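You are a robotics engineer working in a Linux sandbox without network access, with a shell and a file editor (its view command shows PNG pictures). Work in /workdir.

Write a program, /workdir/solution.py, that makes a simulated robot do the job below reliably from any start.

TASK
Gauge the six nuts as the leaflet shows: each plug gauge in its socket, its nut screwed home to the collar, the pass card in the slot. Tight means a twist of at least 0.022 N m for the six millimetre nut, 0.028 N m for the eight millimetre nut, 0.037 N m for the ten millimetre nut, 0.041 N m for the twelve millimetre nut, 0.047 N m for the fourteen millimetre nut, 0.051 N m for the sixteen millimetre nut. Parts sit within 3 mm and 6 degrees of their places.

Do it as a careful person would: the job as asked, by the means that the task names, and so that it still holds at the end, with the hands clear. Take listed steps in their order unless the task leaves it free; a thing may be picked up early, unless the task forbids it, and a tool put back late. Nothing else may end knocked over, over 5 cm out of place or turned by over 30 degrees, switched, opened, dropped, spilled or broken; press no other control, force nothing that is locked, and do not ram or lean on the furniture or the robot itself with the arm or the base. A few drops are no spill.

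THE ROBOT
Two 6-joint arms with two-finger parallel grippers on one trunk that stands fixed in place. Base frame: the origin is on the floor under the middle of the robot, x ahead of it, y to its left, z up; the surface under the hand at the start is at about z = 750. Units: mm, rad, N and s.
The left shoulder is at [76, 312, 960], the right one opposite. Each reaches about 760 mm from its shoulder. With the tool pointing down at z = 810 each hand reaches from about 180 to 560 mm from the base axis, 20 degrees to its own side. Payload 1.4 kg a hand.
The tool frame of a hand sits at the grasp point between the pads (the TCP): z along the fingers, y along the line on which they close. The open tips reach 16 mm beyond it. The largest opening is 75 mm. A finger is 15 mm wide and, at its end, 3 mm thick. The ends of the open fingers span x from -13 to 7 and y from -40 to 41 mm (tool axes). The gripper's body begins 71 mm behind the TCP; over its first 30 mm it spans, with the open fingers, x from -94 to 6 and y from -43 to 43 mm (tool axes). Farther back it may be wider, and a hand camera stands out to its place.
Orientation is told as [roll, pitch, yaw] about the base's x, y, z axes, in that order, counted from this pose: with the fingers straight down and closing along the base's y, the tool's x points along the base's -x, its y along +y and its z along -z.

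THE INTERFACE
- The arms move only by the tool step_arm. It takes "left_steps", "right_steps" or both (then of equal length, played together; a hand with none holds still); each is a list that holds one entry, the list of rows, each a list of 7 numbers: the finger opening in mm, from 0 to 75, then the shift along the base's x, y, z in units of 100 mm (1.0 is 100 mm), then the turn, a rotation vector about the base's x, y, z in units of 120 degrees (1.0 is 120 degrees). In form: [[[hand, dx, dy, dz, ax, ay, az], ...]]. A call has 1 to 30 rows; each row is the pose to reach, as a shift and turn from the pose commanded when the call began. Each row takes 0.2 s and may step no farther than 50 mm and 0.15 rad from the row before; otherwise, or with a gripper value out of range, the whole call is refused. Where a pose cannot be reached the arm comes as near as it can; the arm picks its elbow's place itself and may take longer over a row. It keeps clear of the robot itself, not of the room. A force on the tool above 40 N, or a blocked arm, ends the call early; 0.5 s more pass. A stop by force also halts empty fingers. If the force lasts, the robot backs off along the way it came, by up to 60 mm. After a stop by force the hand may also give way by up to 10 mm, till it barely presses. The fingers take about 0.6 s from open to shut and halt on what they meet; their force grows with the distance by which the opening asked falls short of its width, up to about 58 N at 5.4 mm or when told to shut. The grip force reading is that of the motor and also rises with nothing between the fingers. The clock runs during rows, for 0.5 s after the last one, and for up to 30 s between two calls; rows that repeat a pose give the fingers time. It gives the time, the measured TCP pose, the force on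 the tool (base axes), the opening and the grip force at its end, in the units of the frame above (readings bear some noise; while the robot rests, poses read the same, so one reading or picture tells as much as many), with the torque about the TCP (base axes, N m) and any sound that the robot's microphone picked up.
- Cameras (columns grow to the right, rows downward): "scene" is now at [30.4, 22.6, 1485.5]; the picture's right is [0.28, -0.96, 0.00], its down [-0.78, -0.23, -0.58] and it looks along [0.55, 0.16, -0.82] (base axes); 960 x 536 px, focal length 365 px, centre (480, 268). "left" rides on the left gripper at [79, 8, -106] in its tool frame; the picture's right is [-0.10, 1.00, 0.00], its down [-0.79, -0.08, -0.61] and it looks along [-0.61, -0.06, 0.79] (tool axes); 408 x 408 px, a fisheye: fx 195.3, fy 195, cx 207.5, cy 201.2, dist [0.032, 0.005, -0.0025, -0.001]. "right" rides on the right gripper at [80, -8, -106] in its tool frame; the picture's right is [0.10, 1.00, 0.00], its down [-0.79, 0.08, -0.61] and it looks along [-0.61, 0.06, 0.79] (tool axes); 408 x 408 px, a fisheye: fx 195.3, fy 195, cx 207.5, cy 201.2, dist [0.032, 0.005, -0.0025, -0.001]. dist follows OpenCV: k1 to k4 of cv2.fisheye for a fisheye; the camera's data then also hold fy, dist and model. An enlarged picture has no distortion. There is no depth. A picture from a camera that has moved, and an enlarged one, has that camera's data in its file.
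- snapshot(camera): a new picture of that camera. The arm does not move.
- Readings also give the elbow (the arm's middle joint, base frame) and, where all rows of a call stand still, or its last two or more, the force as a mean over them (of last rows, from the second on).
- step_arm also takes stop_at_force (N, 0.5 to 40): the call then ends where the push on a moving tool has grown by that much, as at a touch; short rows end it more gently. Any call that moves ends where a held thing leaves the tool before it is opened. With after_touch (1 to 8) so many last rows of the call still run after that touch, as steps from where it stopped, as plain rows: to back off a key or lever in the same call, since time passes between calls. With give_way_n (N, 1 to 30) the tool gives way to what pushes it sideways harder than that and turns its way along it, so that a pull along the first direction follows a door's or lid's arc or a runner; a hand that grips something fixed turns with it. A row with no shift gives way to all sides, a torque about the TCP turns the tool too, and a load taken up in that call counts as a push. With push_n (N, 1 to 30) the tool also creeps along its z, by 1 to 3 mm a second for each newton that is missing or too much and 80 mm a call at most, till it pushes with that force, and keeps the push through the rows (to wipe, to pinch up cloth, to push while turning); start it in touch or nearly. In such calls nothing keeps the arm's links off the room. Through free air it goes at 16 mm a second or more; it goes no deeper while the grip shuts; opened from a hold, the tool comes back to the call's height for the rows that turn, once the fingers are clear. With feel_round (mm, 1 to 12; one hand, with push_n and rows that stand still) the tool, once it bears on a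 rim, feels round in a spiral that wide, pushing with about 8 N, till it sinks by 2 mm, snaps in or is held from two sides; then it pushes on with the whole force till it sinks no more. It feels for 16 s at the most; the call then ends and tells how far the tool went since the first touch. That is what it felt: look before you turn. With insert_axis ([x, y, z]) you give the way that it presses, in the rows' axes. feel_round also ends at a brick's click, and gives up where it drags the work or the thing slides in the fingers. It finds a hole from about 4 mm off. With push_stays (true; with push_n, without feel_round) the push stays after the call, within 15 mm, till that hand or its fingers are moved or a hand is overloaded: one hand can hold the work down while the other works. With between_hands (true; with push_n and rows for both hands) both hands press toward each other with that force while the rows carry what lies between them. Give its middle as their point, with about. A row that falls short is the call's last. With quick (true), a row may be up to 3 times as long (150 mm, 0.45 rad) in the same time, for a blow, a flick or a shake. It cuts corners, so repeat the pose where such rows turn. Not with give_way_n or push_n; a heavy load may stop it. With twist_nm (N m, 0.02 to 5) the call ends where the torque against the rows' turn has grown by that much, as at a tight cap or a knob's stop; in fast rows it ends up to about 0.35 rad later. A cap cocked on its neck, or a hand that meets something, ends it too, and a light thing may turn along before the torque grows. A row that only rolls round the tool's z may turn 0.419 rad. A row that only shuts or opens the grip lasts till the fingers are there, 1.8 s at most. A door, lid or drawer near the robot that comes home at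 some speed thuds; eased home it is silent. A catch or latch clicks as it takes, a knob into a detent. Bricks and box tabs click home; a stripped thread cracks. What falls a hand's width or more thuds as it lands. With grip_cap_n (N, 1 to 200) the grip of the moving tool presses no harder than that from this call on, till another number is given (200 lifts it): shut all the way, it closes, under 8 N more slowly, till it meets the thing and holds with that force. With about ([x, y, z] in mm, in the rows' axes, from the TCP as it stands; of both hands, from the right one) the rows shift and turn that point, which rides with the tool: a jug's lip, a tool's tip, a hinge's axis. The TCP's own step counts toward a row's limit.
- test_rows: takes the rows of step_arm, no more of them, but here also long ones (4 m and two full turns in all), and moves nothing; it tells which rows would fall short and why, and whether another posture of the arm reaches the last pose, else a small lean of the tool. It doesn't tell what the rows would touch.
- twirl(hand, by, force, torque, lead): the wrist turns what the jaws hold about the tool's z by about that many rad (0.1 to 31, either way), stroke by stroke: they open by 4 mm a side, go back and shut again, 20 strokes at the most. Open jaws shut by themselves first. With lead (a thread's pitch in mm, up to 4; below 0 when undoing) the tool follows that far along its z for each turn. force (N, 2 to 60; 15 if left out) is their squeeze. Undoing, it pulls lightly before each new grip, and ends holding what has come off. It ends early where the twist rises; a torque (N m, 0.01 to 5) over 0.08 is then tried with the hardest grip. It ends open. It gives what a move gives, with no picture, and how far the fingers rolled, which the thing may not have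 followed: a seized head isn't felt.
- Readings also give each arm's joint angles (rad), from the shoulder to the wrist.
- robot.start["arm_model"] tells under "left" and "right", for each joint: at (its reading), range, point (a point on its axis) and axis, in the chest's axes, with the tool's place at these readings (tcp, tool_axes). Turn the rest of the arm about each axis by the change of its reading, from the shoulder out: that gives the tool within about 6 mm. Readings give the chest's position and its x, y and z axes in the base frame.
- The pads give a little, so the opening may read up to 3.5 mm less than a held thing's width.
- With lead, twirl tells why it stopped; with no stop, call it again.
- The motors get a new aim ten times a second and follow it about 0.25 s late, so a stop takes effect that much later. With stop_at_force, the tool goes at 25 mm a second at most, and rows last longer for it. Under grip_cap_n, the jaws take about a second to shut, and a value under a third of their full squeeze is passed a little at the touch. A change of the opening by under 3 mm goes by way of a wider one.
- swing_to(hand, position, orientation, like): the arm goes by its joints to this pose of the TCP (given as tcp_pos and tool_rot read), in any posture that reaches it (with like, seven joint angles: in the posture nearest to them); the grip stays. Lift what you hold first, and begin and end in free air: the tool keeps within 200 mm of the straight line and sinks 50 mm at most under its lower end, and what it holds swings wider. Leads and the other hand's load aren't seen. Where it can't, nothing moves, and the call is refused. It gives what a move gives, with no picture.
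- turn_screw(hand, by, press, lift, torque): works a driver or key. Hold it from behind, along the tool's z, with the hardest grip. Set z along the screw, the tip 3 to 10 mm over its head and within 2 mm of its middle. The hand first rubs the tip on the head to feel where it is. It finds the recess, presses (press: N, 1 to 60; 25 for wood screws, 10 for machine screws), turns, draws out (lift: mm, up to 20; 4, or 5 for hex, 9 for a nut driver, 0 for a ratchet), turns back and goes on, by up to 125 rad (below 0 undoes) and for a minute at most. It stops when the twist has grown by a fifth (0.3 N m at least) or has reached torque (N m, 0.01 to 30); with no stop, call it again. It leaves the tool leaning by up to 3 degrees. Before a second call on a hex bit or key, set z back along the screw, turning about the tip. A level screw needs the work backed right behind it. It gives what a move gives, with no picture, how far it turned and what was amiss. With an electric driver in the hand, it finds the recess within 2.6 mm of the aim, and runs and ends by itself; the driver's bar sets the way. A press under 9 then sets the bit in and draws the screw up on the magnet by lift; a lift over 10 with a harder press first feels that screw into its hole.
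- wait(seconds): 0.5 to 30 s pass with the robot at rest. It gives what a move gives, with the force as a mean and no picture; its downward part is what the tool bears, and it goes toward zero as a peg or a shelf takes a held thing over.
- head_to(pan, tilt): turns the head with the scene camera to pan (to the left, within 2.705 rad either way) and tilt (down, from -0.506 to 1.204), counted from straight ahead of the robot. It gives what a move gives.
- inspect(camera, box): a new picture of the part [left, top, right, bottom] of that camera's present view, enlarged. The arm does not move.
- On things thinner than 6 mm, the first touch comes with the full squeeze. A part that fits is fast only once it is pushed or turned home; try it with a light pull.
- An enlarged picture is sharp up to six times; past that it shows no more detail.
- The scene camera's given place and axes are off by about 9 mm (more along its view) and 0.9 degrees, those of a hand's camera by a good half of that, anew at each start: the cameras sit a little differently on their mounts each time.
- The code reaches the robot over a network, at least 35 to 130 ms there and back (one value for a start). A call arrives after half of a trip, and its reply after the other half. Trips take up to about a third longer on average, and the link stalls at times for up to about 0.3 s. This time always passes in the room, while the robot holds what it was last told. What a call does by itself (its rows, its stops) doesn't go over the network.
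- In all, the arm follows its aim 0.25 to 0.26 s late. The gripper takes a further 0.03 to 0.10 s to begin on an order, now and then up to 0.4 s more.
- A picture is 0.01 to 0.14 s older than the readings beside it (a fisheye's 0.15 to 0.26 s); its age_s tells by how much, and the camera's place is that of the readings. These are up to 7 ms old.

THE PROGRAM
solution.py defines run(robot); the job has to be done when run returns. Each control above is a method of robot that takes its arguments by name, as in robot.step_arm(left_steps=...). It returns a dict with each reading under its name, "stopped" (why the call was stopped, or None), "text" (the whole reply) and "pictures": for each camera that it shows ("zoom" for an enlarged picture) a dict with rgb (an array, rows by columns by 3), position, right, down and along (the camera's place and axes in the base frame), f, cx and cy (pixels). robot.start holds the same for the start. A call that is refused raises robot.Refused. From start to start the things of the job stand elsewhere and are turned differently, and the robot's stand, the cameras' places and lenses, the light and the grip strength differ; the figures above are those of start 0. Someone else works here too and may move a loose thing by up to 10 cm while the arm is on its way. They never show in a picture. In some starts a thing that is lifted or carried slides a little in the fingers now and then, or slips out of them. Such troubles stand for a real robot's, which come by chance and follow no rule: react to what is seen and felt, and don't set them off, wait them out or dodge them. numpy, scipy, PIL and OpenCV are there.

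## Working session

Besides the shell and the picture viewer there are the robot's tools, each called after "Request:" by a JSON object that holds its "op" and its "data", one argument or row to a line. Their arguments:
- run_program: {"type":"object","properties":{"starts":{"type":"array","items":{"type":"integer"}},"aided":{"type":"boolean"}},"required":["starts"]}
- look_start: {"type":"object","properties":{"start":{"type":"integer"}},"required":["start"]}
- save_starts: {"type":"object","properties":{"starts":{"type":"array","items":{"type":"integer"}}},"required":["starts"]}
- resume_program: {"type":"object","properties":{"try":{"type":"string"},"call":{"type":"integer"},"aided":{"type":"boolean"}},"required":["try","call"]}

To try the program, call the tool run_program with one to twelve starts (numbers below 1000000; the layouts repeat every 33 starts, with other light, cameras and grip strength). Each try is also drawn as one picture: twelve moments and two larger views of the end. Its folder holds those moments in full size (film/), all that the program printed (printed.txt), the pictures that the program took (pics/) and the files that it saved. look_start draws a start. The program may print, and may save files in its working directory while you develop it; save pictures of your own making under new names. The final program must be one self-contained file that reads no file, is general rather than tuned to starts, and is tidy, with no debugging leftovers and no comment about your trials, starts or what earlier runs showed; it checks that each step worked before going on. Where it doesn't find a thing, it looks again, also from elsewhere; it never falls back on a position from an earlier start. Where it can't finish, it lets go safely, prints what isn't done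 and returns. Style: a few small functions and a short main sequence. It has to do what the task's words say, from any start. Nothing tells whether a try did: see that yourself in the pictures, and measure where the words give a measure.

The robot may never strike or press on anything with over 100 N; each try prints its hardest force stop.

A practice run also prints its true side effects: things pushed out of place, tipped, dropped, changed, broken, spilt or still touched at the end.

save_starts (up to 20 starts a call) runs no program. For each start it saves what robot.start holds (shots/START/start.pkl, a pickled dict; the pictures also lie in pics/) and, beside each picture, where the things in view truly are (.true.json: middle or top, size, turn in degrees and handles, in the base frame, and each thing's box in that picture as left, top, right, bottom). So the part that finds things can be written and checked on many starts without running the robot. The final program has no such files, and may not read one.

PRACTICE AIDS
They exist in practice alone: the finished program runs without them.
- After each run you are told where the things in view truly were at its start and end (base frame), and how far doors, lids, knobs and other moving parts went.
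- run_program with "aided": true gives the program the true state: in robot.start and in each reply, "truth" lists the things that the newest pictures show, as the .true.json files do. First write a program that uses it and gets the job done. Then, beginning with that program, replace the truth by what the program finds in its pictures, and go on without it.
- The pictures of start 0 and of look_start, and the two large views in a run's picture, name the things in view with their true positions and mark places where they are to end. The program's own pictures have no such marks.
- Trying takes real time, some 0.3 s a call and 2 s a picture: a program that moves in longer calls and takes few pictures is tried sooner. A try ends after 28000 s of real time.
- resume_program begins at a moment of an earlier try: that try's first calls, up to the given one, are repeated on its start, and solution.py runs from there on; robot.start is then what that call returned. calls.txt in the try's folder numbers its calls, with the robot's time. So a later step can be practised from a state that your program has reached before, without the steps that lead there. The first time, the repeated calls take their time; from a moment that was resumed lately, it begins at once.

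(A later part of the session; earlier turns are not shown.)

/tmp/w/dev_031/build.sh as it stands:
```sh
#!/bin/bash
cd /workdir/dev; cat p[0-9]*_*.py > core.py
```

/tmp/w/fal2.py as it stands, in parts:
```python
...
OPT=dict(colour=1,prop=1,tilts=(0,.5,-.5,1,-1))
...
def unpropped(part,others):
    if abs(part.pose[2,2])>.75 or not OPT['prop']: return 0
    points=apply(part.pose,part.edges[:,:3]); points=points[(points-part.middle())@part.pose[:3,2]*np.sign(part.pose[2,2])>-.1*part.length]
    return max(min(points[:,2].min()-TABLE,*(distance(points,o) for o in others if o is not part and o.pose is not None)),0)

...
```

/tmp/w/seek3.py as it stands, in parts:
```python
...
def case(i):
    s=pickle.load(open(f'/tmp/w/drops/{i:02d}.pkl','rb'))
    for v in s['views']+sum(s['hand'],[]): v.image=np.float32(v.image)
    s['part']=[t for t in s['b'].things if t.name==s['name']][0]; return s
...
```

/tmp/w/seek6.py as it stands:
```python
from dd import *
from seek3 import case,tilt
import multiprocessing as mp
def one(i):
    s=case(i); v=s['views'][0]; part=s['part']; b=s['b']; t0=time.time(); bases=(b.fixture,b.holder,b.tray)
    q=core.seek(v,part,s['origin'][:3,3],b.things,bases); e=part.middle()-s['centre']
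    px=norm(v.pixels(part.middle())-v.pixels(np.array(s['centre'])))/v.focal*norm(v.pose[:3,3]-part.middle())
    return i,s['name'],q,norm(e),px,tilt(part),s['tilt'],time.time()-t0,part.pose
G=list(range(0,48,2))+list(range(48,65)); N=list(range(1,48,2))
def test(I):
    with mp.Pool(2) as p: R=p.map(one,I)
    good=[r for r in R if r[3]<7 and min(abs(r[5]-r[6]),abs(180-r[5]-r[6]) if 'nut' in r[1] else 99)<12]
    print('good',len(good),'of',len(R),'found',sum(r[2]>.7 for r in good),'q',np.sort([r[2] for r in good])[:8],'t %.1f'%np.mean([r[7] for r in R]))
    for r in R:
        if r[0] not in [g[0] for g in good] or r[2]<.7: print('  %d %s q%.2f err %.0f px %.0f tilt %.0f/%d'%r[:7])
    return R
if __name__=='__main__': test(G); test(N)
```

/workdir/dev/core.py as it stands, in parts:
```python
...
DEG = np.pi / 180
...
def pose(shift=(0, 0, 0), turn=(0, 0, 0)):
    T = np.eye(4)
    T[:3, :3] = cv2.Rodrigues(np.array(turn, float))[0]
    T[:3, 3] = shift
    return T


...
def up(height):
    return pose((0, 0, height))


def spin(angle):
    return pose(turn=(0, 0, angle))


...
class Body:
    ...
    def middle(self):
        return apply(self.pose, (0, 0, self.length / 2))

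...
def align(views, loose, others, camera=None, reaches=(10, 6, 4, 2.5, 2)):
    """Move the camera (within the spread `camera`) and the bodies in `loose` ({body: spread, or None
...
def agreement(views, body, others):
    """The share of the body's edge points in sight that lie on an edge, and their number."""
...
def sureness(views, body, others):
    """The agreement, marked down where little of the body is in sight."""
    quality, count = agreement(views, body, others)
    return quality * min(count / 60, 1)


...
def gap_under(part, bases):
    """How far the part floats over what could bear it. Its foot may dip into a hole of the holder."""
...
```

View /workdir/pics/a.png

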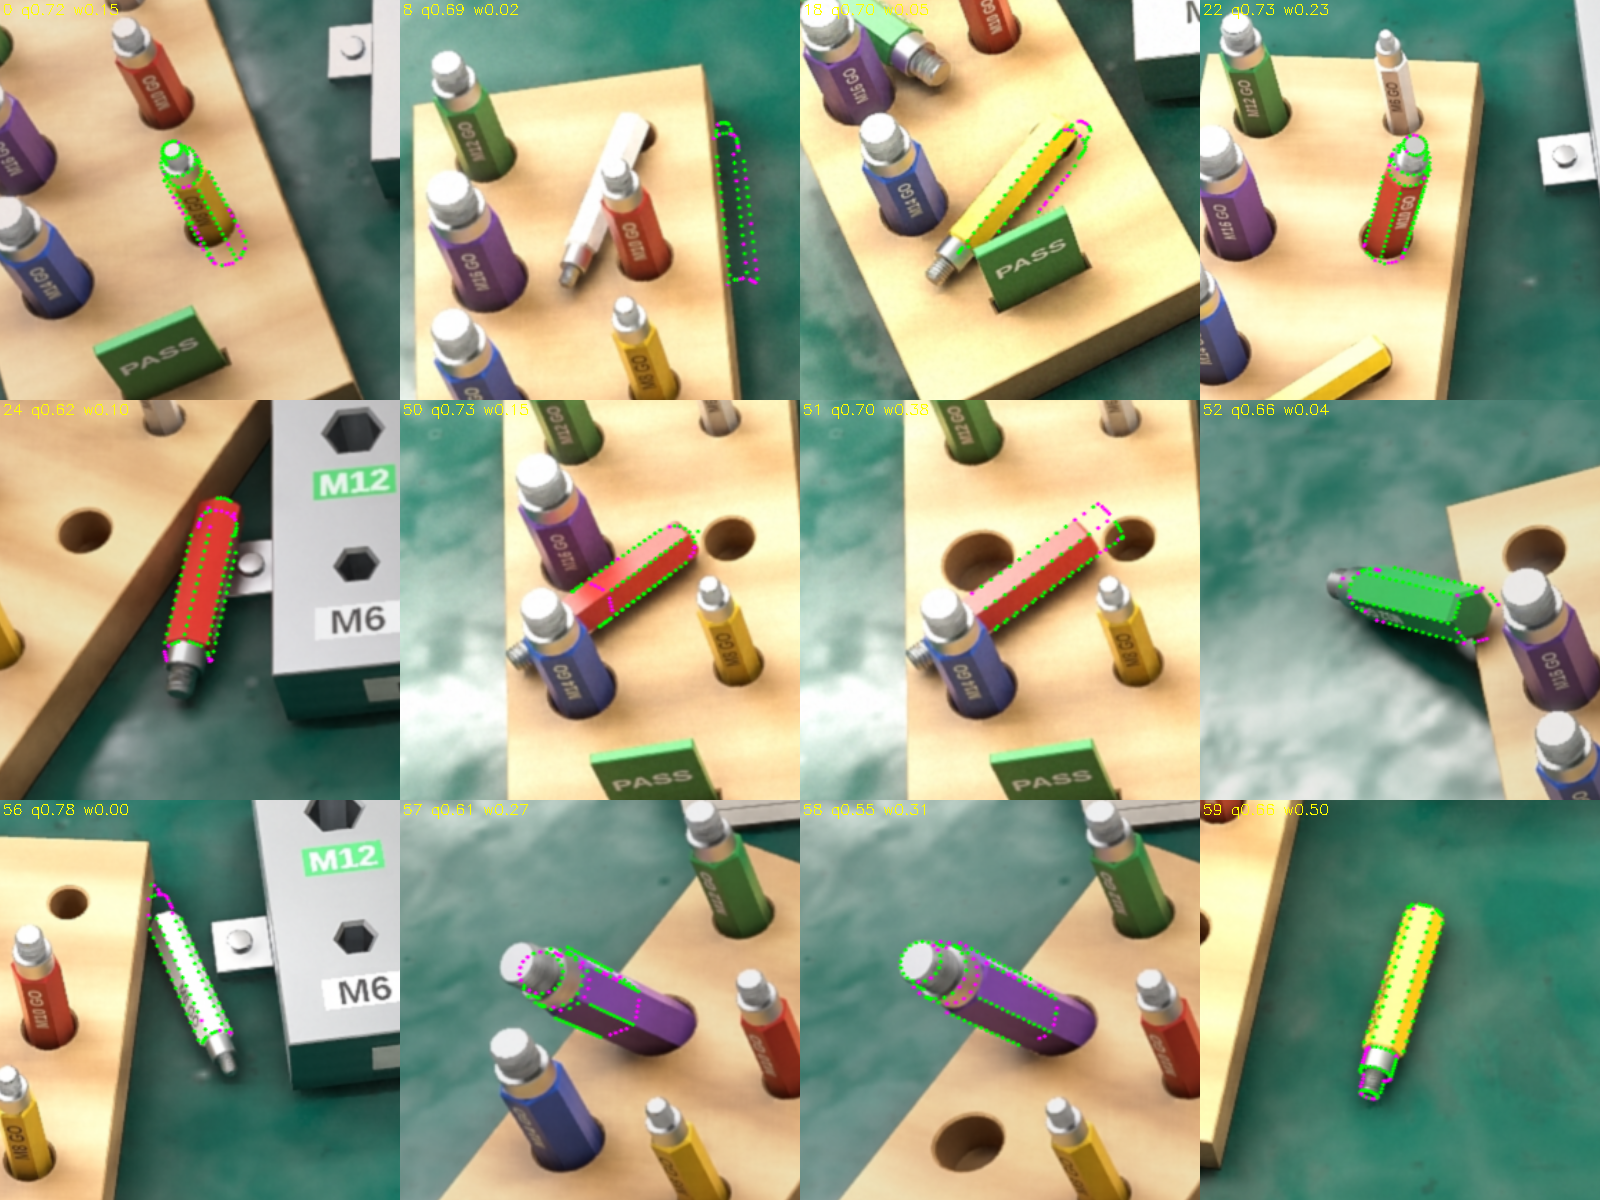

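```bash
cd /tmp/w; cat > seek9.py <<'EOF'
from seek6 import *
import fal2
def one(i):
    s=case(i); v=s['views'][0]; part=s['part']; b=s['b']; bases=(b.fixture,b.holder,b.tray); fal2.OPT['colour']=0
    best=[]; t=s['tilt']*DEG; part.pivot=part.length/2
    for az in np.arange(0,360,10)*DEG:
      for roll in (0,.35,.7):
        part.pose=pose(s['centre'])@spin(az)@pose(turn=(t,0,0))@spin(roll)@up(-part.length/2)
        align([v],{part:(1,1,1,.03,.1,.2)},b.things,reaches=(6,4,3,2))
        best.append((sureness([v],part,b.things),agreement([v],part,b.things)[1],round(az/DEG),norm(part.middle()-s['centre']),gap_under(part,bases),fal2.unpropped(part,b.things)))
    return i,np.array(max(best))
with mp.Pool(2) as p:
    for r in p.map(one,(8,18,22,24,50,51,52,56,57,58)): print(*r)
EOF
export OMP_NUM_THREADS=1; python3 seek9.py
```

```text
8 [  0.82 122.   250.     0.2   -0.92   0.  ]
18 [  0.91 127.   230.     0.44  -0.73   0.  ]
22 [  0.92 113.   340.     0.58   7.57   0.  ]
24 [  0.91 134.   260.     0.56  -1.05   0.  ]
50 [  0.94  85.   220.     0.87  -1.6    0.  ]
51 [  0.93  86.   220.     0.86  -0.54   0.  ]
52 [  0.88  93.   150.     1.61   0.24   0.24]
56 [  0.75 134.   290.     0.82  -1.08   0.  ]
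57 [  0.93 113.   220.     0.63  -0.78   0.  ]
58 [  0.96 113.   210.     0.2   -4.52   0.  ]
```

```bash
cd /workdir/dev; ls -la; wc -l p*.py core.py; cat build.sh
```

```text
total 47780
drwxr-xr-x 3 agent agent     4096 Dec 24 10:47 .
drwxr-xr-x 7 agent agent     4096 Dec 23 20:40 ..
drwxr-xr-x 2 agent agent     4096 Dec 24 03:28 __pycache__
-rw-r--r-- 1 agent agent     3973 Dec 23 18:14 arm0.py
-rwxr-xr-x 1 agent agent      188 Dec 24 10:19 build.sh
-rw-r--r-- 1 agent agent    79686 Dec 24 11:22 core.py
-rw-r--r-- 1 agent agent     2478 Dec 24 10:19 dev.py
-rw-r--r-- 1 agent agent 48495314 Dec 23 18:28 dims.pkl
-rw-r--r-- 1 agent agent     1250 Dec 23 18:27 dims.py
-rw-r--r-- 1 agent agent     2573 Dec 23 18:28 dims2.py
-rw-r--r-- 1 agent agent      348 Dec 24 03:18 ed.py
-rw-r--r-- 1 agent agent     1985 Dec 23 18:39 fing0.py
-rw-r--r-- 1 agent agent     3692 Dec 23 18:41 fing1.py
-rw-r--r-- 1 agent agent     1587 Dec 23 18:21 fix0.py
-rw-r--r-- 1 agent agent    72265 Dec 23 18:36 fix6.pkl
-rw-r--r-- 1 agent agent     1052 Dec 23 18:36 fix6.py
-rw-r--r-- 1 agent agent      952 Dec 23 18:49 fric0.py
-rw-r--r-- 1 agent agent      841 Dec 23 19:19 fric1.py
-rw-r--r-- 1 agent agent      252 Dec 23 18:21 g.pkl
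-rw-r--r-- 1 agent agent     2589 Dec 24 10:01 h_drop.py
-rw-r--r-- 1 agent agent     1949 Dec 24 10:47 h_rec.py
-rw-r--r-- 1 agent agent     5989 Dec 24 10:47 hooks.py
-rw-r--r-- 1 agent agent      999 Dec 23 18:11 kin0.py
-rw-r--r-- 1 agent agent     2551 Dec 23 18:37 kin1.py
-rw-r--r-- 1 agent agent     1549 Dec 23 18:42 kin2.py
-rw-r--r-- 1 agent agent      881 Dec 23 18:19 mont.py
-rw-r--r-- 1 agent agent      482 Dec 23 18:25 ortho0.py
-rw-r--r-- 1 agent agent     2149 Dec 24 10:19 p1_geom.py
-rw-r--r-- 1 agent agent     6900 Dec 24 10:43 p2_models.py
-rw-r--r-- 1 agent agent     8575 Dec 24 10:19 p3_vision.py
-rw-r--r-- 1 agent agent     6331 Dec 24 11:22 p3b_fallen.py
-rw-r--r-- 1 agent agent    13311 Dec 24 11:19 p4_survey.py
-rw-r--r-- 1 agent agent    10447 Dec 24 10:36 p5_arm.py
-rw-r--r-- 1 agent agent     4739 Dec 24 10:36 p6_plan.py
-rw-r--r-- 1 agent agent    13118 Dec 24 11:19 p7_work.py
-rw-r--r-- 1 agent agent     3317 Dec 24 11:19 p7b_raise.py
-rw-r--r-- 1 agent agent     5258 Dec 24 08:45 p8_nuts.py
-rw-r--r-- 1 agent agent     5541 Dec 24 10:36 p9_main.py
-rw-r--r-- 1 agent agent      698 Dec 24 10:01 pack.py
-rw-r--r-- 1 agent agent     1241 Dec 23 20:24 t_cal.py
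-rw-r--r-- 1 agent agent      898 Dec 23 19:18 t_card.py
-rw-r--r-- 1 agent agent      292 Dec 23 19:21 t_lay.py
-rw-r--r-- 1 agent agent     1186 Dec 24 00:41 t_mc.py
-rw-r--r-- 1 agent agent      342 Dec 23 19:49 t_pic.py
-rw-r--r-- 1 agent agent     1170 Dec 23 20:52 t_plan.py
-rw-r--r-- 1 agent agent      778 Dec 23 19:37 t_rest.py
-rw-r--r-- 1 agent agent     1227 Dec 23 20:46 t_sur.py
-rw-r--r-- 1 agent agent      650 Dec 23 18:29 t_wide.py
-rw-r--r-- 1 agent agent     1393 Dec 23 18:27 tools.py
-rw-r--r-- 1 agent agent      722 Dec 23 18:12 util.py
-rw-r--r-- 1 agent agent     5850 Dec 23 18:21 vis0.py
-rw-r--r-- 1 agent agent      542 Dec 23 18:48 vm.py
    79 p1_geom.py
   160 p2_models.py
   164 p3_vision.py
   118 p3b_fallen.py
   260 p4_survey.py
   211 p5_arm.py
    98 p6_plan.py
   312 p7_work.py
    63 p7b_raise.py
   125 p8_nuts.py
   128 p9_main.py
    15 pack.py
  1718 core.py
  3451 total
#!/bin/bash
cd /workdir/dev; cat p1_geom.py p2_models.py p3_vision.py p3b_fallen.py p4_survey.py p5_arm.py p6_plan.py p7_work.py $(ls p7b_*.py 2>/dev/null) p8_nuts.py p9_main.py > core.py
```

```bash
cd /workdir/dev; cat p3b_fallen.py; echo ------------; cat /tmp/w/fal2.py; echo -----------; cat /tmp/w/seek7.py
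```

```text
# ---------------------------------------------------------------- finding a part that has fallen

ANY_WAY = (2, 2, 2, .12, .12, .2)


def glimpses(view, part, things, near, count=8, stride=3):
    """Poses round that point, at any angle, in which the part's edges lie on some that no known thing explains."""
    middle = pose((*near[:2], TABLE + 25))
    centre, scale = view.pixels(middle[:3, 3]), view.focal / norm((view.pose - middle)[:3, 3])
    unexplained = np.ones(view.size[::-1], np.float32)
    for thing in things:
        if thing.pose is not None and thing.name not in ("holder", "tray", part.name):
            hull = cv2.convexHull(np.int32(view.pixels(apply(thing.pose, thing.corners))))
            cv2.fillConvexPoly(unexplained, hull, .5 * (thing.name == "fixture"))
    maps = view.edge_maps(max(scale, 2)) * cv2.erode(unexplained, np.ones((7, 7)))
    maps, (width, height), scores = np.pad(maps, ((0, 0), (300, 300), (300, 300))), view.size, []
    turns = [way @ pose(turn=(tilt, 0, 0)) @ up(-part.length / 2) for tilt in np.arange(8) * 18 * DEG
             for way in ways_round(np.eye(4), int(np.sin(tilt) * max(.6 * part.length, 20)) + 1)]
    for turn in turns:
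        part.pose = middle @ turn
        a, b = (view.pixels(apply(part.pose, points)) for points in visible_edges(view, part, [], 300))
        marks = np.c_[facing(a, b), np.round(a - centre + 300).astype(int)]
        marks = marks[np.unique(marks // (1, 3 * scale, 3 * scale), axis=0, return_index=True)[1]]
        scores.append(sum(maps[k, v:v + height:stride, u:u + width:stride] for k, u, v in marks) / len(marks) ** .5)
    grid = np.stack(np.meshgrid(np.arange(0, width, stride), np.arange(0, height, stride)), -1)
    score, places = np.max(scores, 0) * np.exp(-(norm(grid - centre, axis=2) / scale / 170) ** 2), []
    for _ in range(count):
        best = np.unravel_index(score.argmax(), score.shape)
        places.append(pose(view.point_at(grid[best], middle[2, 3])) @ turns[np.argmax([s[best] for s in scores])])
        score[norm(grid - grid[best], axis=2) < .4 * part.width * scale] = 0
    return places


def distance(points, body):
    local = apply(inv(body.pose), points)
    local = local[((local > body.corners.min(0) - 25) & (local < body.corners.max(0) + 25)).all(1)]
    return min((local @ planes[:, :3].T + planes[:, 3]).max(1).min(initial=25) for planes in body.planes)


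def gap_under(part, bases):
    """How far the part floats over what could bear it. Its foot may dip into a hole of the holder."""
    points = apply(part.pose, np.vstack([part.corners, part.edges[:, :3]]))
    gaps = [points[:, 2].min() - TABLE]
    for base in bases:
        clear = np.ones(len(points), bool)
        for size, at in HOLES.items() if base.name == "holder" and "gauge" in part.name else ():
            clear &= norm(points[:, :2] - apply(base.pose, (*at, 0))[:2], axis=1) > hole_radius(size) + 1
        gaps.append(distance(points[clear], base))
    return min(gaps)


def let_down(view, part, bases):
    """Slide the part along the line of sight till it rests on something."""
    ray = unit(part.middle() - view.pose[:3, 3])
    part.pose = pose(-40 * ray) @ part.pose
    for _ in range(12):
        part.pose = pose(gap_under(part, bases) * ray) @ part.pose


def alike(part):
    """The poses in which the part would look the same. A nut may be turned end for end."""
    turned = part.pose @ pose((0, 0, part.length), (0, np.pi, 0))
    return ways_round(part.pose, 6) + (ways_round(turned, 6) if "nut" in part.name else [])


def lay_flat(part):
    """Turn the part on to its nearest face. Returns the spread of the moves that keep it there."""
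    place = max(alike(part), key=lambda way: way[2, 1] + way[2, 2]) @ up(part.length / 2)
    normal = np.eye(3)[1 + place[2, 1:3].argmax()]
    turn = unit(np.cross(normal, place[2, :3])) * np.arccos(min(normal @ place[2, :3], 1))
    part.pose = place @ pose(turn=turn) @ up(-part.length / 2)
    return np.r_[2 * (1 - normal), .2 * normal]


def fit_fallen(views, part, starts, others, bases):
    """Fit the part from each of these poses, askew or flat on a face, and keep the best. Returns how well it fits."""
    fits, part.pivot = [], part.length / 2
    for start in starts:
        part.pose = start
        align(views, {part: ANY_WAY}, others, reaches=(8, 5, 3, 2))
        askew = part.pose
        if max(way[2, 2] for way in alike(part)) > -.7:
            fits.append((sureness(views, part, others) - .04 - .02 * abs(gap_under(part, bases)), part.pose))
        for under in (bases, [base for base in bases if base.name == "tray"]):  # on top of a block, or beside it
            part.pose = askew
            spread = lay_flat(part)
            let_down(views[0], part, under)
            if gap_under(part, bases) > -3:
                align(views, {part: spread}, others, reaches=(5, 3, 2))
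                fits.append((sureness(views, part, others), part.pose))
    quality, part.pose = max(fits, key=lambda fit: fit[0], default=(0, part.pose))
    part.pose, part.pivot = max(alike(part), key=lambda way: way[2, 2]), 0
    return quality


def seek(view, part, near, things, bases):
    """Find the part round that point, however it lies. Returns how well it fits."""
    starts = []
    for place in glimpses(view, part, things, near):
        part.pose = place
        let_down(view, part, bases)
        starts += ways_round(part.pose, 18)[:3]
    fit_fallen([view], part, starts, things, bases)
    middle, half = part.pose @ up(part.length / 2), part.length / 2
    starts = [middle @ up(shift * half) @ pose(turn=(0, flip, 0)) @ spin(roll) @ up(-half)
              for shift, flip, roll in product((0, -.2, .2, -.4, .4), (0, np.pi), (0, .35, -.35))]
    return fit_fallen([view], part, starts, things, bases)


def refit_fallen(views, head, part, others, bases):
    """Fit the part to a hand's views and the head's together. Returns how well it fits the hand's."""
    believed, ray = part.pose, unit(part.middle() - head.pose[:3, 3])
    starts = [pose(ray * depth) @ believed @ spin(roll) for depth, roll in product((0, 6, 12, -5), (0, .35, -.35))]
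    fit_fallen([*views, head], part, starts, others, bases)
    part.pose = min(alike(part), key=lambda way: apart(way, believed))
    return agreement(views, part, others)[0]


------------
from core import *
import core
PAINT = dict(zip(SIZES, ((230, 225, 220), (235, 200, 45), (215, 80, 60), (75, 175, 85), (80, 115, 210), (150, 95, 190))))
OPT=dict(colour=1,prop=1,tilts=(0,.5,-.5,1,-1))
def painted(view, part):
    if "gauge" not in part.name or not OPT['colour']: return np.ones(view.size[::-1], np.float32)
    return np.exp(-((unit(view.image + 1) - unit(np.float32(PAINT[part.size]))) ** 2).sum(2) / .03)

def glimpses(view, part, things, near, count=8, stride=3):
    middle = pose((*near[:2], TABLE + 25))
    centre, scale = view.pixels(middle[:3, 3]), view.focal / norm((view.pose - middle)[:3, 3])
    unexplained = np.ones(view.size[::-1], np.float32)
    for thing in things:
        if thing.pose is not None and thing.name not in ("holder", "tray", part.name):
            hull = cv2.convexHull(np.int32(view.pixels(apply(thing.pose, thing.corners))))
            cv2.fillConvexPoly(unexplained, hull, .5 * (thing.name == "fixture"))
    unexplained=cv2.erode(unexplained, np.ones((7, 7)))
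    paint=cv2.dilate(cv2.blur(painted(view,part)*unexplained,(int(5*scale),)*2),np.ones((int(20*scale),)*2))
    maps = view.edge_maps(max(scale, 2)) * unexplained*(.3+paint)
    maps, (width, height), scores = np.pad(maps, ((0, 0), (300, 300), (300, 300))), view.size, []
    turns = [way @ pose(turn=(tilt, 0, 0)) @ up(-part.length / 2) for tilt in np.arange(8) * 18 * DEG
             for way in ways_round(np.eye(4), int(np.sin(tilt) * max(.6 * part.length, 20)) + 1)]
    for turn in turns:
        part.pose = middle @ turn
        a, b = (view.pixels(apply(part.pose, points)) for points in visible_edges(view, part, [], 300))
        marks = np.c_[facing(a, b), np.round(a - centre + 300).astype(int)]
        marks = marks[np.unique(marks // (1, 3 * scale, 3 * scale), axis=0, return_index=True)[1]]
        scores.append(sum(maps[k, v:v + height:stride, u:u + width:stride] for k, u, v in marks) / len(marks) ** .5)
    grid = np.stack(np.meshgrid(np.arange(0, width, stride), np.arange(0, height, stride)), -1)
    score, places = np.max(scores, 0) * np.exp(-(norm(grid - centre, axis=2) / scale / 170) ** 2), []
    for _ in range(count):
        best = np.unravel_index(score.argmax(), score.shape)
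        places.append(pose(view.point_at(grid[best], middle[2, 3])) @ turns[np.argmax([s[best] for s in scores])])
        score[norm(grid - grid[best], axis=2) < .4 * part.width * scale] = 0
    return places

def wrong_paint(view,part,others):
    if "gauge" not in part.name or not OPT['colour']: return 0
    points=apply(part.pose,np.vstack([ngon(.4*part.width,z,6) for z in np.linspace(4,56,8)]))
    for other in others:
        if other is not part and other.pose is not None and other.name not in('holder','tray','fixture'):
            points=points[~hidden(points,view.pose[:3,3],other,0)]
    if len(points)<6: return 1
    tint=unit(view.colours(view.pixels(points)[None])[0]+1)-unit(np.float32(PAINT[part.size]))
    return np.mean(norm(tint,axis=1)>.24)

def unpropped(part,others):
    if abs(part.pose[2,2])>.75 or not OPT['prop']: return 0
    points=apply(part.pose,part.edges[:,:3]); points=points[(points-part.middle())@part.pose[:3,2]*np.sign(part.pose[2,2])>-.1*part.length]
    return max(min(points[:,2].min()-TABLE,*(distance(points,o) for o in others if o is not part and o.pose is not None)),0)

def fit_fallen(views, part, starts, others, bases):
    fits, part.pivot = [], part.length / 2
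    def merit(): return sureness(views, part, others)-.3*wrong_paint(views[-1],part,others)
    for start in starts:
        part.pose = start
        align(views, {part: ANY_WAY}, others, reaches=(8, 5, 3, 2))
        askew = part.pose
        if max(way[2, 2] for way in alike(part)) > -.7:
            fits.append((merit() - .04 - .02 * abs(gap_under(part, bases))-.01*unpropped(part,others), part.pose))
        for under in (bases, [base for base in bases if base.name == "tray"]):
            part.pose = askew
            spread = lay_flat(part)
            let_down(views[0], part, under)
            if gap_under(part, bases) > -3 and not (fits and apart(fits[-1][1],part.pose)<.01):
                align(views, {part: spread}, others, reaches=(5, 3, 2))
                fits.append((merit(), part.pose))
    quality, part.pose = max(fits, key=lambda fit: fit[0], default=(0, part.pose))
    part.pose, part.pivot = max(alike(part), key=lambda way: way[2, 2]), 0
    return quality

def seek(view, part, near, things, bases):
    def rested(place):
        part.pose=place; let_down(view, part, bases); return part.pose
    starts = [way for place in glimpses(view, part, things, near) for way in ways_round(rested(place), 18)[:3]]
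    fit_fallen([view], part, starts, things, bases)
    half=part.length/2
    for _ in range(OPT.get('rounds',1)):
        middle = part.pose @ up(half)
        hinge=unit(np.cross((0,0,1),apply(inv(middle),view.pose[:3,3])))
        starts = [middle]+[middle @ up(shift * half) @ pose(turn=hinge*(tilt+flip)) for shift, flip, tilt in product((0, -.2, .2, -.4, .4), (0, np.pi), OPT['tilts'])]
        fit_fallen([view], part, [part.pose]+[rested(s@up(-half)) for s in starts], things, bases)
    return fit_fallen([view], part, ways_round(part.pose,18)[:3], things, bases)
-----------
import seek6,core,fal2,sys
core.seek=fal2.seek
if __name__=='__main__':
    fal2.OPT.update(eval('dict(%s)'%sys.argv[1])); seek6.test(seek6.G)
    if len(sys.argv)>2: seek6.test(seek6.N)
```

```bash
cd /workdir/dev; cat p1_geom.py p2_models.py p3_vision.py; cat /tmp/w/seek6.py; cat /tmp/w/seek9.py
```

```text
"""First off thread check: six plug gauges into their sockets, six nuts home to the collars, the pass card in its slot.

The head camera finds the things by fitting their known shapes to edges. Each hand's camera does the same close up,
which shows how far the soft arm truly is from its readings, and whether a step has worked.
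"""
from contextlib import suppress
from itertools import product

import cv2
import numpy as np
from numpy.linalg import inv, norm
from scipy.spatial import ConvexHull
from scipy.spatial.transform import Rotation

DEG = np.pi / 180
RANDOM = np.random.default_rng(0)


# ---------------------------------------------------------------- poses (4 x 4, mm)

def pose(shift=(0, 0, 0), turn=(0, 0, 0)):
    T = np.eye(4)
    T[:3, :3] = cv2.Rodrigues(np.array(turn, float))[0]
    T[:3, 3] = shift
    return T


def nudge(x):
    return pose(x[:3], x[3:6])


def as_vector(T):
    return np.r_[T[:3, 3], Rotation.from_matrix(T[:3, :3]).as_rotvec()]


def apart(a, b, lever=100):
    """The distance between two poses, with their turn counted at the end of a lever."""
    return norm(as_vector(inv(a) @ b) * np.repeat((1, lever), 3))


def apply(T, points):
    return np.asarray(points) @ T[:3, :3].T + T[:3, 3]


def unit(v):
    return v / np.maximum(norm(v, axis=-1, keepdims=True), 1e-9)


def up(height):
    return pose((0, 0, height))


def spin(angle):
    return pose(turn=(0, 0, angle))


def ways_round(place, ways):
    return [place @ spin(2 * np.pi * k / ways) for k in range(ways)]


def heading_of(T):
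    return np.arctan2(T[1, 0], T[0, 0])


def wrap(angle, period=2 * np.pi):
    return (angle + period / 2) % period - period / 2


def solve(misfit, start, spread, tolerance, rounds=3):
    """Robust least squares; the unknowns are expected within `spread` of zero."""
    x = np.array(start, float)
    for _ in range(rounds):
        r = misfit(x)
        J = np.stack([(misfit(x + 1e-4 * e) - r) / 1e-4 for e in np.eye(len(x))], 1)
        weighted = J.T / (1 + (r / tolerance) ** 2)
        x -= np.linalg.solve(weighted @ J + np.diag(spread ** -2.0), weighted @ r + x / spread ** 2)
    return x


# ---------------------------------------------------------------- shapes of the things

TABLE = 750.0
SIZES = (6, 8, 10, 12, 14, 16)
PITCH = dict(zip(SIZES, (1.0, 1.25, 1.5, 1.75, 2.0, 2.0)))
NUT_FLATS = dict(zip(SIZES, (10, 13, 17, 19, 22, 24)))
SOCKETS = dict(zip(SIZES, [(u, v) for v in (-22, 38) for u in (-80, -25, 30)]))
SLOT = (82.2, 8)
HOLES = dict(zip(SIZES, ((28, 80), (28, -30), (28, 25), (-28, 80), (-28, -30), (-28, 25))))
CARD_HOLE = (0, -82)
FIXTURE_TOP, SOCKET_FLOOR, HOLDER_TOP, HOLE_FLOOR, TRAY_FLOOR = 32.0, 7.0, 26.0, 6.0, 3.0
HEX_LENGTH, COLLAR_TOP = 60.0, 68.0


class Body:
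    """Edges (point, direction, radius of rounding) to look for, and convex solids that hide and block."""
    pivot = 0  # the height about which it tilts

    def __init__(self, name, edges, solids, width=0, ways=6, skin=.15, size=0):
        self.name, self.size, self.edges = name, size, np.vstack(edges)
        self.pose, self.origin, self.trail = None, None, []
        self.skin = skin  # edges that lie no deeper than this in its own solids are in sight
        self.width, self.ways = width, ways  # across the faces to grip, and how many such faces there are
        self.planes = [np.unique(ConvexHull(s).equations.round(4), axis=0) for s in solids]
        self.corners = np.vstack(solids)
        self.length = self.corners[:, 2].max()

    def middle(self):
        return apply(self.pose, (0, 0, self.length / 2))

    def toppled(self):
        return self.pose[2, 2] < np.cos(25 * DEG)

    def lose(self):
        self.trail.append(self.middle())
        self.pose, self.pivot = None, 0

    def outline(self, eye):
        point, along, radius = self.edges[:, :3], self.edges[:, 3:6], self.edges[:, 6:]
        bulge = radius * unit(np.cross(along, apply(inv(self.pose), eye) - point))
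        sharp = bulge[:, 2] > -2.5  # the underside of a rounded rim fades into its shadow
        return (point + bulge)[sharp], along[sharp]


def ngon(radius, z, count=12, at=(0, 0)):
    angle = np.arange(count) * 2 * np.pi / count
    return np.c_[at[0] + radius * np.cos(angle), at[1] + radius * np.sin(angle), np.full(count, z)]


def hexagon(flats, z, at=(0, 0)):
    return ngon(flats / 3 ** .5, z, 6, at)


def rectangle(width, length, z, at=(0, 0)):
    return np.array([(at[0] + u * width / 2, at[1] + v * length / 2, z)
                     for u, v in ((-1, -1), (1, -1), (1, 1), (-1, 1))])


def lines(starts, ends, count, trim=.15, radius=0):
    starts, ends = np.array(starts, float), np.array(ends, float)
    share = np.linspace(trim, 1 - trim, count)[:, None, None]
    points = (starts + share * (ends - starts)).reshape(-1, 3)
    return np.c_[points, np.tile(unit(ends - starts), (count, 1)), np.full(len(points), radius)]


def loop(corners, count, trim=.15, radius=0):
    return lines(corners, np.roll(corners, -1, 0), count, trim, radius)


def circle(radius, z, count=20, at=(0, 0)):
    points = ngon(radius, z, count, at)
    return np.c_[points, unit(np.cross((0, 0, 1), points - (*at, z))), np.zeros(count)]


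def barrel(radius, low, high, count):
    return np.vstack([lines([(0, 0, low)], [(0, 0, high)], count, .2, r) for r in (radius, -radius)])


def prism(base, height):
    return np.vstack([base, base + (0, 0, height)])


def make_fixture():
    z = FIXTURE_TOP
    edges = [loop(rectangle(219.2, 129.2, z), 30, .03), loop(rectangle(38, 7.5, z, SLOT), 4, .25)]
    for size, (u, v) in SOCKETS.items():
        edges += [loop(hexagon(size + 8.45, z, (u, v)), 3, .25), loop(rectangle(30, 13, z, (u, v - 23.9)), 5)]
    return Body("fixture", edges, [prism(rectangle(220, 130, 0), z)])


def hole_radius(size):
    return (size + 5) / 3 ** .5 + 1.5


def make_holder():
    z = HOLDER_TOP
    edges = [loop(rectangle(109.4, 219.4, z), 40, .03)]
    edges += [circle(hole_radius(size), z, 16, at) for size, at in HOLES.items()]
    return Body("holder", edges, [prism(rectangle(110, 220, 0), z)])


def make_tray():
    rim = 7.5
    centres = rectangle(106.4, 166.4, 9.6)
    arcs = [centre + np.roll(ngon(13, 0, 16), 8 - 4 * k, 0)[:5] for k, centre in enumerate(centres)]
    edges = [lines(arc[:-1], arc[1:], 2, .25, rim) for arc in arcs]
    edges.append(lines([arc[-1] for arc in arcs], [arc[0] for arc in arcs[1:] + arcs[:1]], 40, .02, rim))
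    rings = np.array([rectangle(width, width + 60, z) for width, z in ((104, 3), (124, 16), (145, 16), (145, 3))])
    walls = [rings[:, [k - 1, k]].reshape(-1, 3) for k in range(4)]
    return Body("tray", edges, [prism(rectangle(120, 180, 0), TRAY_FLOOR), *walls], skin=20)


def gauge_length(size):
    return COLLAR_TOP + 2 + 5 * PITCH[size]


def make_gauge(size):
    flats, top = size + 5, gauge_length(size)
    hexed, collar, wide, thread = HEX_LENGTH, COLLAR_TOP, size / 2 + 1.7, size / 2 - .23
    tip = .48 * PITCH[size]
    edges = [lines(hexagon(flats, 0), hexagon(flats, hexed), 14, .05), loop(hexagon(flats, .5), 4, .25),
             barrel(wide, hexed, collar, 5), barrel(thread, collar, top - tip, 4),
             circle(wide, hexed), circle(wide, collar), circle(thread - tip, top)]
    solids = [prism(hexagon(flats, 0), hexed), prism(ngon(wide, hexed), collar - hexed),
              np.vstack([ngon(thread, collar), ngon(thread, top - tip), ngon(thread - tip, top)])]
    return Body(f"M{size} gauge", edges, solids, flats, size=size)


def make_nut(size):
    flats, length = NUT_FLATS[size], 3 * size
    cut = .06 * flats
    face = flats / 2 - .23
    edges = [lines(hexagon(flats, cut), hexagon(flats, length - cut), 12, .08),
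             circle(face, 0, 30), circle(face, length, 30), circle(size * .51, length, 24)]
    solid = np.vstack([ngon(face, 0), hexagon(flats, cut), hexagon(flats, length - cut), ngon(face, length)])
    return Body(f"M{size} nut", edges, [solid], flats, size=size)


def make_card():
    foot, top = rectangle(34, 4, 0), rectangle(34, 4, 62)
    return Body("pass card", [lines(foot, top, 14, .05), loop(foot, 8), loop(top, 8)], [np.vstack([foot, top])], 4, 2)


def make_wall(width, length, place):
    wall = Body("wall", [np.zeros((0, 7))], [prism(rectangle(width, length, 0), 240)])
    wall.pose = place
    return wall


def make_finger(side):
    """One finger in the tool's frame, with the hand shut."""
    flip = (1, side, 1)
    starts = np.array([(-2.8, .1, 17.6), (-17, 0, 2.8), (5.9, 3.7, 10), (6.2, 7.5, -11.9), (5, .2, 16.2)]) * flip
    ends = np.array([(-17, 0, 2.8), (-52.8, 2.4, -37.2), (6.2, 7.5, -11.9), (6.8, 25.2, -55.7), (5, 3, 17.4)]) * flip
    edges = [lines([a], [b], count, .1) for a, b, count in zip(starts, ends, (5, 14, 10, 12, 4))]
    tip, waist, root = (np.array([(x, y, z) for x in (back, 6.5) for y in (0, thick)]) * flip
                        for back, thick, z in ((-1, 3, 16), (-29, 7.5, -12), (-83, 31, -71)))
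    return Body("finger", edges, [np.vstack([tip, waist]), np.vstack([waist, root])], skin=20)


# ---------------------------------------------------------------- fitting shapes to pictures

class View:
    """One undistorted picture. Its `pose` is where the camera is believed to be."""

    def __init__(self, picture):
        self.pose = pose(picture["position"])
        axes = np.array([picture["right"], picture["down"], picture["along"]]).T
        self.pose[:3, :3] = Rotation.from_matrix(axes).as_matrix()
        self.focal, self.centre = picture["f"], np.array([picture["cx"], picture["cy"]]) - .5
        self.image = cv2.GaussianBlur(np.float32(picture["rgb"]), (0, 0), .7)
        self.size = np.array(self.image.shape[1::-1])

    def project(self, points):
        return points[..., :2] / np.maximum(points[..., 2:], 1) * self.focal + self.centre

    def pixels(self, points):
        return self.project(apply(inv(self.pose), points))

    def point_at(self, pixel, height):
        eye, ray = self.pose[:3, 3], self.pose[:3, :3] @ (*((pixel - self.centre) / self.focal), 1)
        return eye + ray * (height - eye[2]) / ray[2]

    def colours(self, pixels):
        pixels = np.float32(pixels)
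        return cv2.remap(self.image, pixels[..., 0], pixels[..., 1], cv2.INTER_LINEAR, borderMode=cv2.BORDER_REPLICATE)

    def inside(self, pixels, margin=3):
        return ((pixels > margin) & (pixels < self.size - 1 - margin)).all(-1)

    def nearest_edges(self, pixels, normals, reach):
        """How far along each normal the likeliest edge lies, and its contrast."""
        steps = np.arange(-reach - 2, reach + 2.1, .5)
        rays = pixels[:, None] + steps[:, None] * normals[:, None]
        profile = sum(self.colours(rays + k * normals[:, None, ::-1] * (-1, 1)) for k in (-1.2, 0, 1.2)) / 3
        slope, steps = norm(profile[:, 4:] - profile[:, :-4], axis=2) / 2, steps[3:-3]
        before, here, after = slope[:, :-2], slope[:, 1:-1], slope[:, 2:]
        merit = (here >= before) * (here > after) * here / (here + 15) * np.exp(-.85 * (steps / reach) ** 2)
        best = np.arange(len(pixels)), merit.argmax(1)
        between = .25 * (before - after)[best] / np.minimum((before + after - 2 * here)[best], -1e-6)
        found = merit[best] > 0
        return np.where(found, steps[best[1]] + between, 0), found * here[best]

    def edge_maps(self, blur):
        """For eight directions, how near each pixel is to an edge that faces that way."""
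        gx, gy = (cv2.Sobel(self.image, cv2.CV_32F, *order) / 8 for order in ((1, 0), (0, 1)))
        xx, xy, yy = (gx * gx).sum(2), (gx * gy).sum(2), (gy * gy).sum(2)
        disc = cv2.getStructuringElement(cv2.MORPH_ELLIPSE, (2 * int(blur) + 1,) * 2)
        maps = []
        for c, s in np.float32([(np.cos(a), np.sin(a)) for a in np.arange(8) * np.pi / 8]):
            power = xx * c * c + 2 * xy * c * s + yy * s * s
            strength = (power / (xx + yy + 1e-3)) ** 4 * power / (power + 25)
            maps.append(cv2.GaussianBlur(cv2.dilate(strength, disc), (0, 0), blur))
        return np.array(maps) - np.mean(maps, 0)


def hidden(points, eye, body, margin):
    """Which sight lines pass through the body, grown by the margin."""
    to_body = inv(body.pose)
    points, eye = apply(to_body, points), apply(to_body, eye)
    blocked = np.zeros(len(points), bool)
    for planes in body.planes:
        start = points @ planes[:, :3].T + planes[:, 3] - margin
        rate = (eye - points) @ planes[:, :3].T + 1e-9
        enter = np.where(rate < 0, -start / rate, 0).max(1).clip(0)
        blocked |= enter < np.where(rate > 0, -start / rate, 1).min(1).clip(None, 1)
    return blocked


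def visible_edges(view, body, others, margin=0):
    """Pairs of neighbouring points on the body's edges in sight, in the body's frame."""
    eye = view.pose[:3, 3]
    local, along = body.outline(eye)
    points = apply(body.pose, local)
    keep = view.inside(view.pixels(points), 3 - margin) & (apply(inv(view.pose), points)[:, 2] > 30)
    keep[keep] = ~hidden(points[keep], eye, body, -body.skin)
    for other in others:
        if other is not body and other.pose is not None:
            keep[keep] = ~hidden(points[keep], eye, other, -.3 if other.name in ("holder", "tray", "fixture") else 1)
    return local[keep], local[keep] + .1 * along[keep]


def match_edges(view, body, others, reach):
    """The body's edge points in sight, with the pixel, normal and weight of the edge found for each."""
    local, ahead = visible_edges(view, body, others)
    if not len(local):
        return local, np.zeros((0, 2)), np.zeros((0, 2)), np.zeros(0)
    pixels = view.pixels(apply(body.pose, local))
    normals = unit(view.pixels(apply(body.pose, ahead)) - pixels)[:, ::-1] * (1, -1)
    offset, contrast = view.nearest_edges(pixels, normals, reach)
    return local, pixels + offset[:, None] * normals, normals, (contrast > 2) * contrast / (contrast + 8)


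def align(views, loose, others, camera=None, reaches=(10, 6, 4, 2.5, 2)):
    """Move the camera (within the spread `camera`) and the bodies in `loose` ({body: spread, or None
    to hold it}) till their edges lie on those in the views, which were all taken from one place."""
    spreads = {key: np.array(s, float) for key, s in [("camera", camera), *loose.items()] if s is not None}
    free = {key: np.flatnonzero(s) for key, s in spreads.items()}
    origin = {"camera": views[0].pose, **{body: body.pose for body in loose}}
    spread = np.concatenate([spreads[key][free[key]] for key in free])
    turned = {view: inv(view.pose) @ views[0].pose for view in views}

    def poses(x):
        moved, used = dict(origin), 0
        for key, index in free.items():
            step = np.zeros(6)
            step[index], used = x[used:used + len(index)], used + len(index)
            pivot = getattr(key, "pivot", 0)
            moved[key] = origin[key] @ up(pivot) @ nudge(step) @ up(-pivot)
        return moved

    def misfit(x):
        moved = poses(x)
        to_camera = inv(moved["camera"])
        return np.concatenate([weight * ((view.project(apply(turned[view] @ to_camera @ moved[body], local)) - found)
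                                         * normals).sum(1) for view, body, (local, found, normals, weight) in matches])

    x = np.zeros(len(spread))
    for reach in reaches:
        matches = [(view, body, match_edges(view, body, others, reach)) for view in views for body in loose]
        x = solve(misfit, x, spread, reach / 4)
        moved = poses(x)
        for view in views:
            view.pose = moved["camera"] @ inv(turned[view])
        for body in loose:
            body.pose = moved[body]


def agreement(views, body, others):
    """The share of the body's edge points in sight that lie on an edge, and their number."""
    hits = []
    for view in views:
        local, found, _, weight = match_edges(view, body, others, 3)
        hits += list((norm(view.pixels(apply(body.pose, local)) - found, axis=1) < 1.2) & (weight > 0))
    return sum(hits) / max(len(hits), 1), len(hits)


def sureness(views, body, others):
    """The agreement, marked down where little of the body is in sight."""
    quality, count = agreement(views, body, others)
    return quality * min(count / 60, 1)


def facing(a, b):
    """Which of the edge maps holds the edges that run from these pixels to those."""
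    return np.round(np.arctan2(a[..., 0] - b[..., 0], b[..., 1] - a[..., 1]) * 8 / np.pi).astype(int) % 8


def search(view, bodies, others, centre, spread, blurs=(8, 5, 3, 2)):
    """The rigid move of the bodies, about the frame `centre`, that lays most of their edges on the view's."""
    pairs = [[apply(inv(centre) @ body.pose, p) for p in visible_edges(view, body, others, 40)] for body in bodies]
    points, ahead = (np.vstack(p) for p in zip(*pairs))
    chosen = RANDOM.permutation(len(points))[:200]
    to_camera, moves = inv(view.pose) @ centre, np.zeros((1, 6))
    for blur, scale, count in zip(blurs, (1, .3, .12, .05), (4000, 2000, 1500, 1000)):
        moves = moves[RANDOM.integers(len(moves), size=count)] + RANDOM.normal(size=(count, 6)) * spread * scale
        turns = (to_camera[:3, :3] @ Rotation.from_rotvec(moves[:, 3:]).as_matrix()).transpose(0, 2, 1)
        a, b = (view.project(p[chosen] @ turns + apply(to_camera, moves[:, None, :3])) for p in (points, ahead))
        column, row = np.clip(np.round(a), 0, view.size - 1).astype(int).transpose(2, 0, 1)
        score = (view.edge_maps(blur)[facing(a, b), row, column] * view.inside(a, 0)).sum(1)
        moves = moves[np.argsort(-score)[:30]]
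    return centre @ nudge(moves[0]) @ inv(centre)


from dd import *
from seek3 import case,tilt
import multiprocessing as mp
def one(i):
    s=case(i); v=s['views'][0]; part=s['part']; b=s['b']; t0=time.time(); bases=(b.fixture,b.holder,b.tray)
    q=core.seek(v,part,s['origin'][:3,3],b.things,bases); e=part.middle()-s['centre']
    px=norm(v.pixels(part.middle())-v.pixels(np.array(s['centre'])))/v.focal*norm(v.pose[:3,3]-part.middle())
    return i,s['name'],q,norm(e),px,tilt(part),s['tilt'],time.time()-t0,part.pose
G=list(range(0,48,2))+list(range(48,65)); N=list(range(1,48,2))
def test(I):
    with mp.Pool(2) as p: R=p.map(one,I)
    good=[r for r in R if r[3]<7 and min(abs(r[5]-r[6]),abs(180-r[5]-r[6]) if 'nut' in r[1] else 99)<12]
    print('good',len(good),'of',len(R),'found',sum(r[2]>.7 for r in good),'q',np.sort([r[2] for r in good])[:8],'t %.1f'%np.mean([r[7] for r in R]))
    for r in R:
        if r[0] not in [g[0] for g in good] or r[2]<.7: print('  %d %s q%.2f err %.0f px %.0f tilt %.0f/%d'%r[:7])
    return R
if __name__=='__main__': test(G); test(N)
from seek6 import *
import fal2
def one(i):
    s=case(i); v=s['views'][0]; part=s['part']; b=s['b']; bases=(b.fixture,b.holder,b.tray); fal2.OPT['colour']=0
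    best=[]; t=s['tilt']*DEG; part.pivot=part.length/2
    for az in np.arange(0,360,10)*DEG:
      for roll in (0,.35,.7):
        part.pose=pose(s['centre'])@spin(az)@pose(turn=(t,0,0))@spin(roll)@up(-part.length/2)
        align([v],{part:(1,1,1,.03,.1,.2)},b.things,reaches=(6,4,3,2))
        best.append((sureness([v],part,b.things),agreement([v],part,b.things)[1],round(az/DEG),norm(part.middle()-s['centre']),gap_under(part,bases),fal2.unpropped(part,b.things)))
    return i,np.array(max(best))
with mp.Pool(2) as p:
    for r in p.map(one,(8,18,22,24,50,51,52,56,57,58)): print(*r)
```

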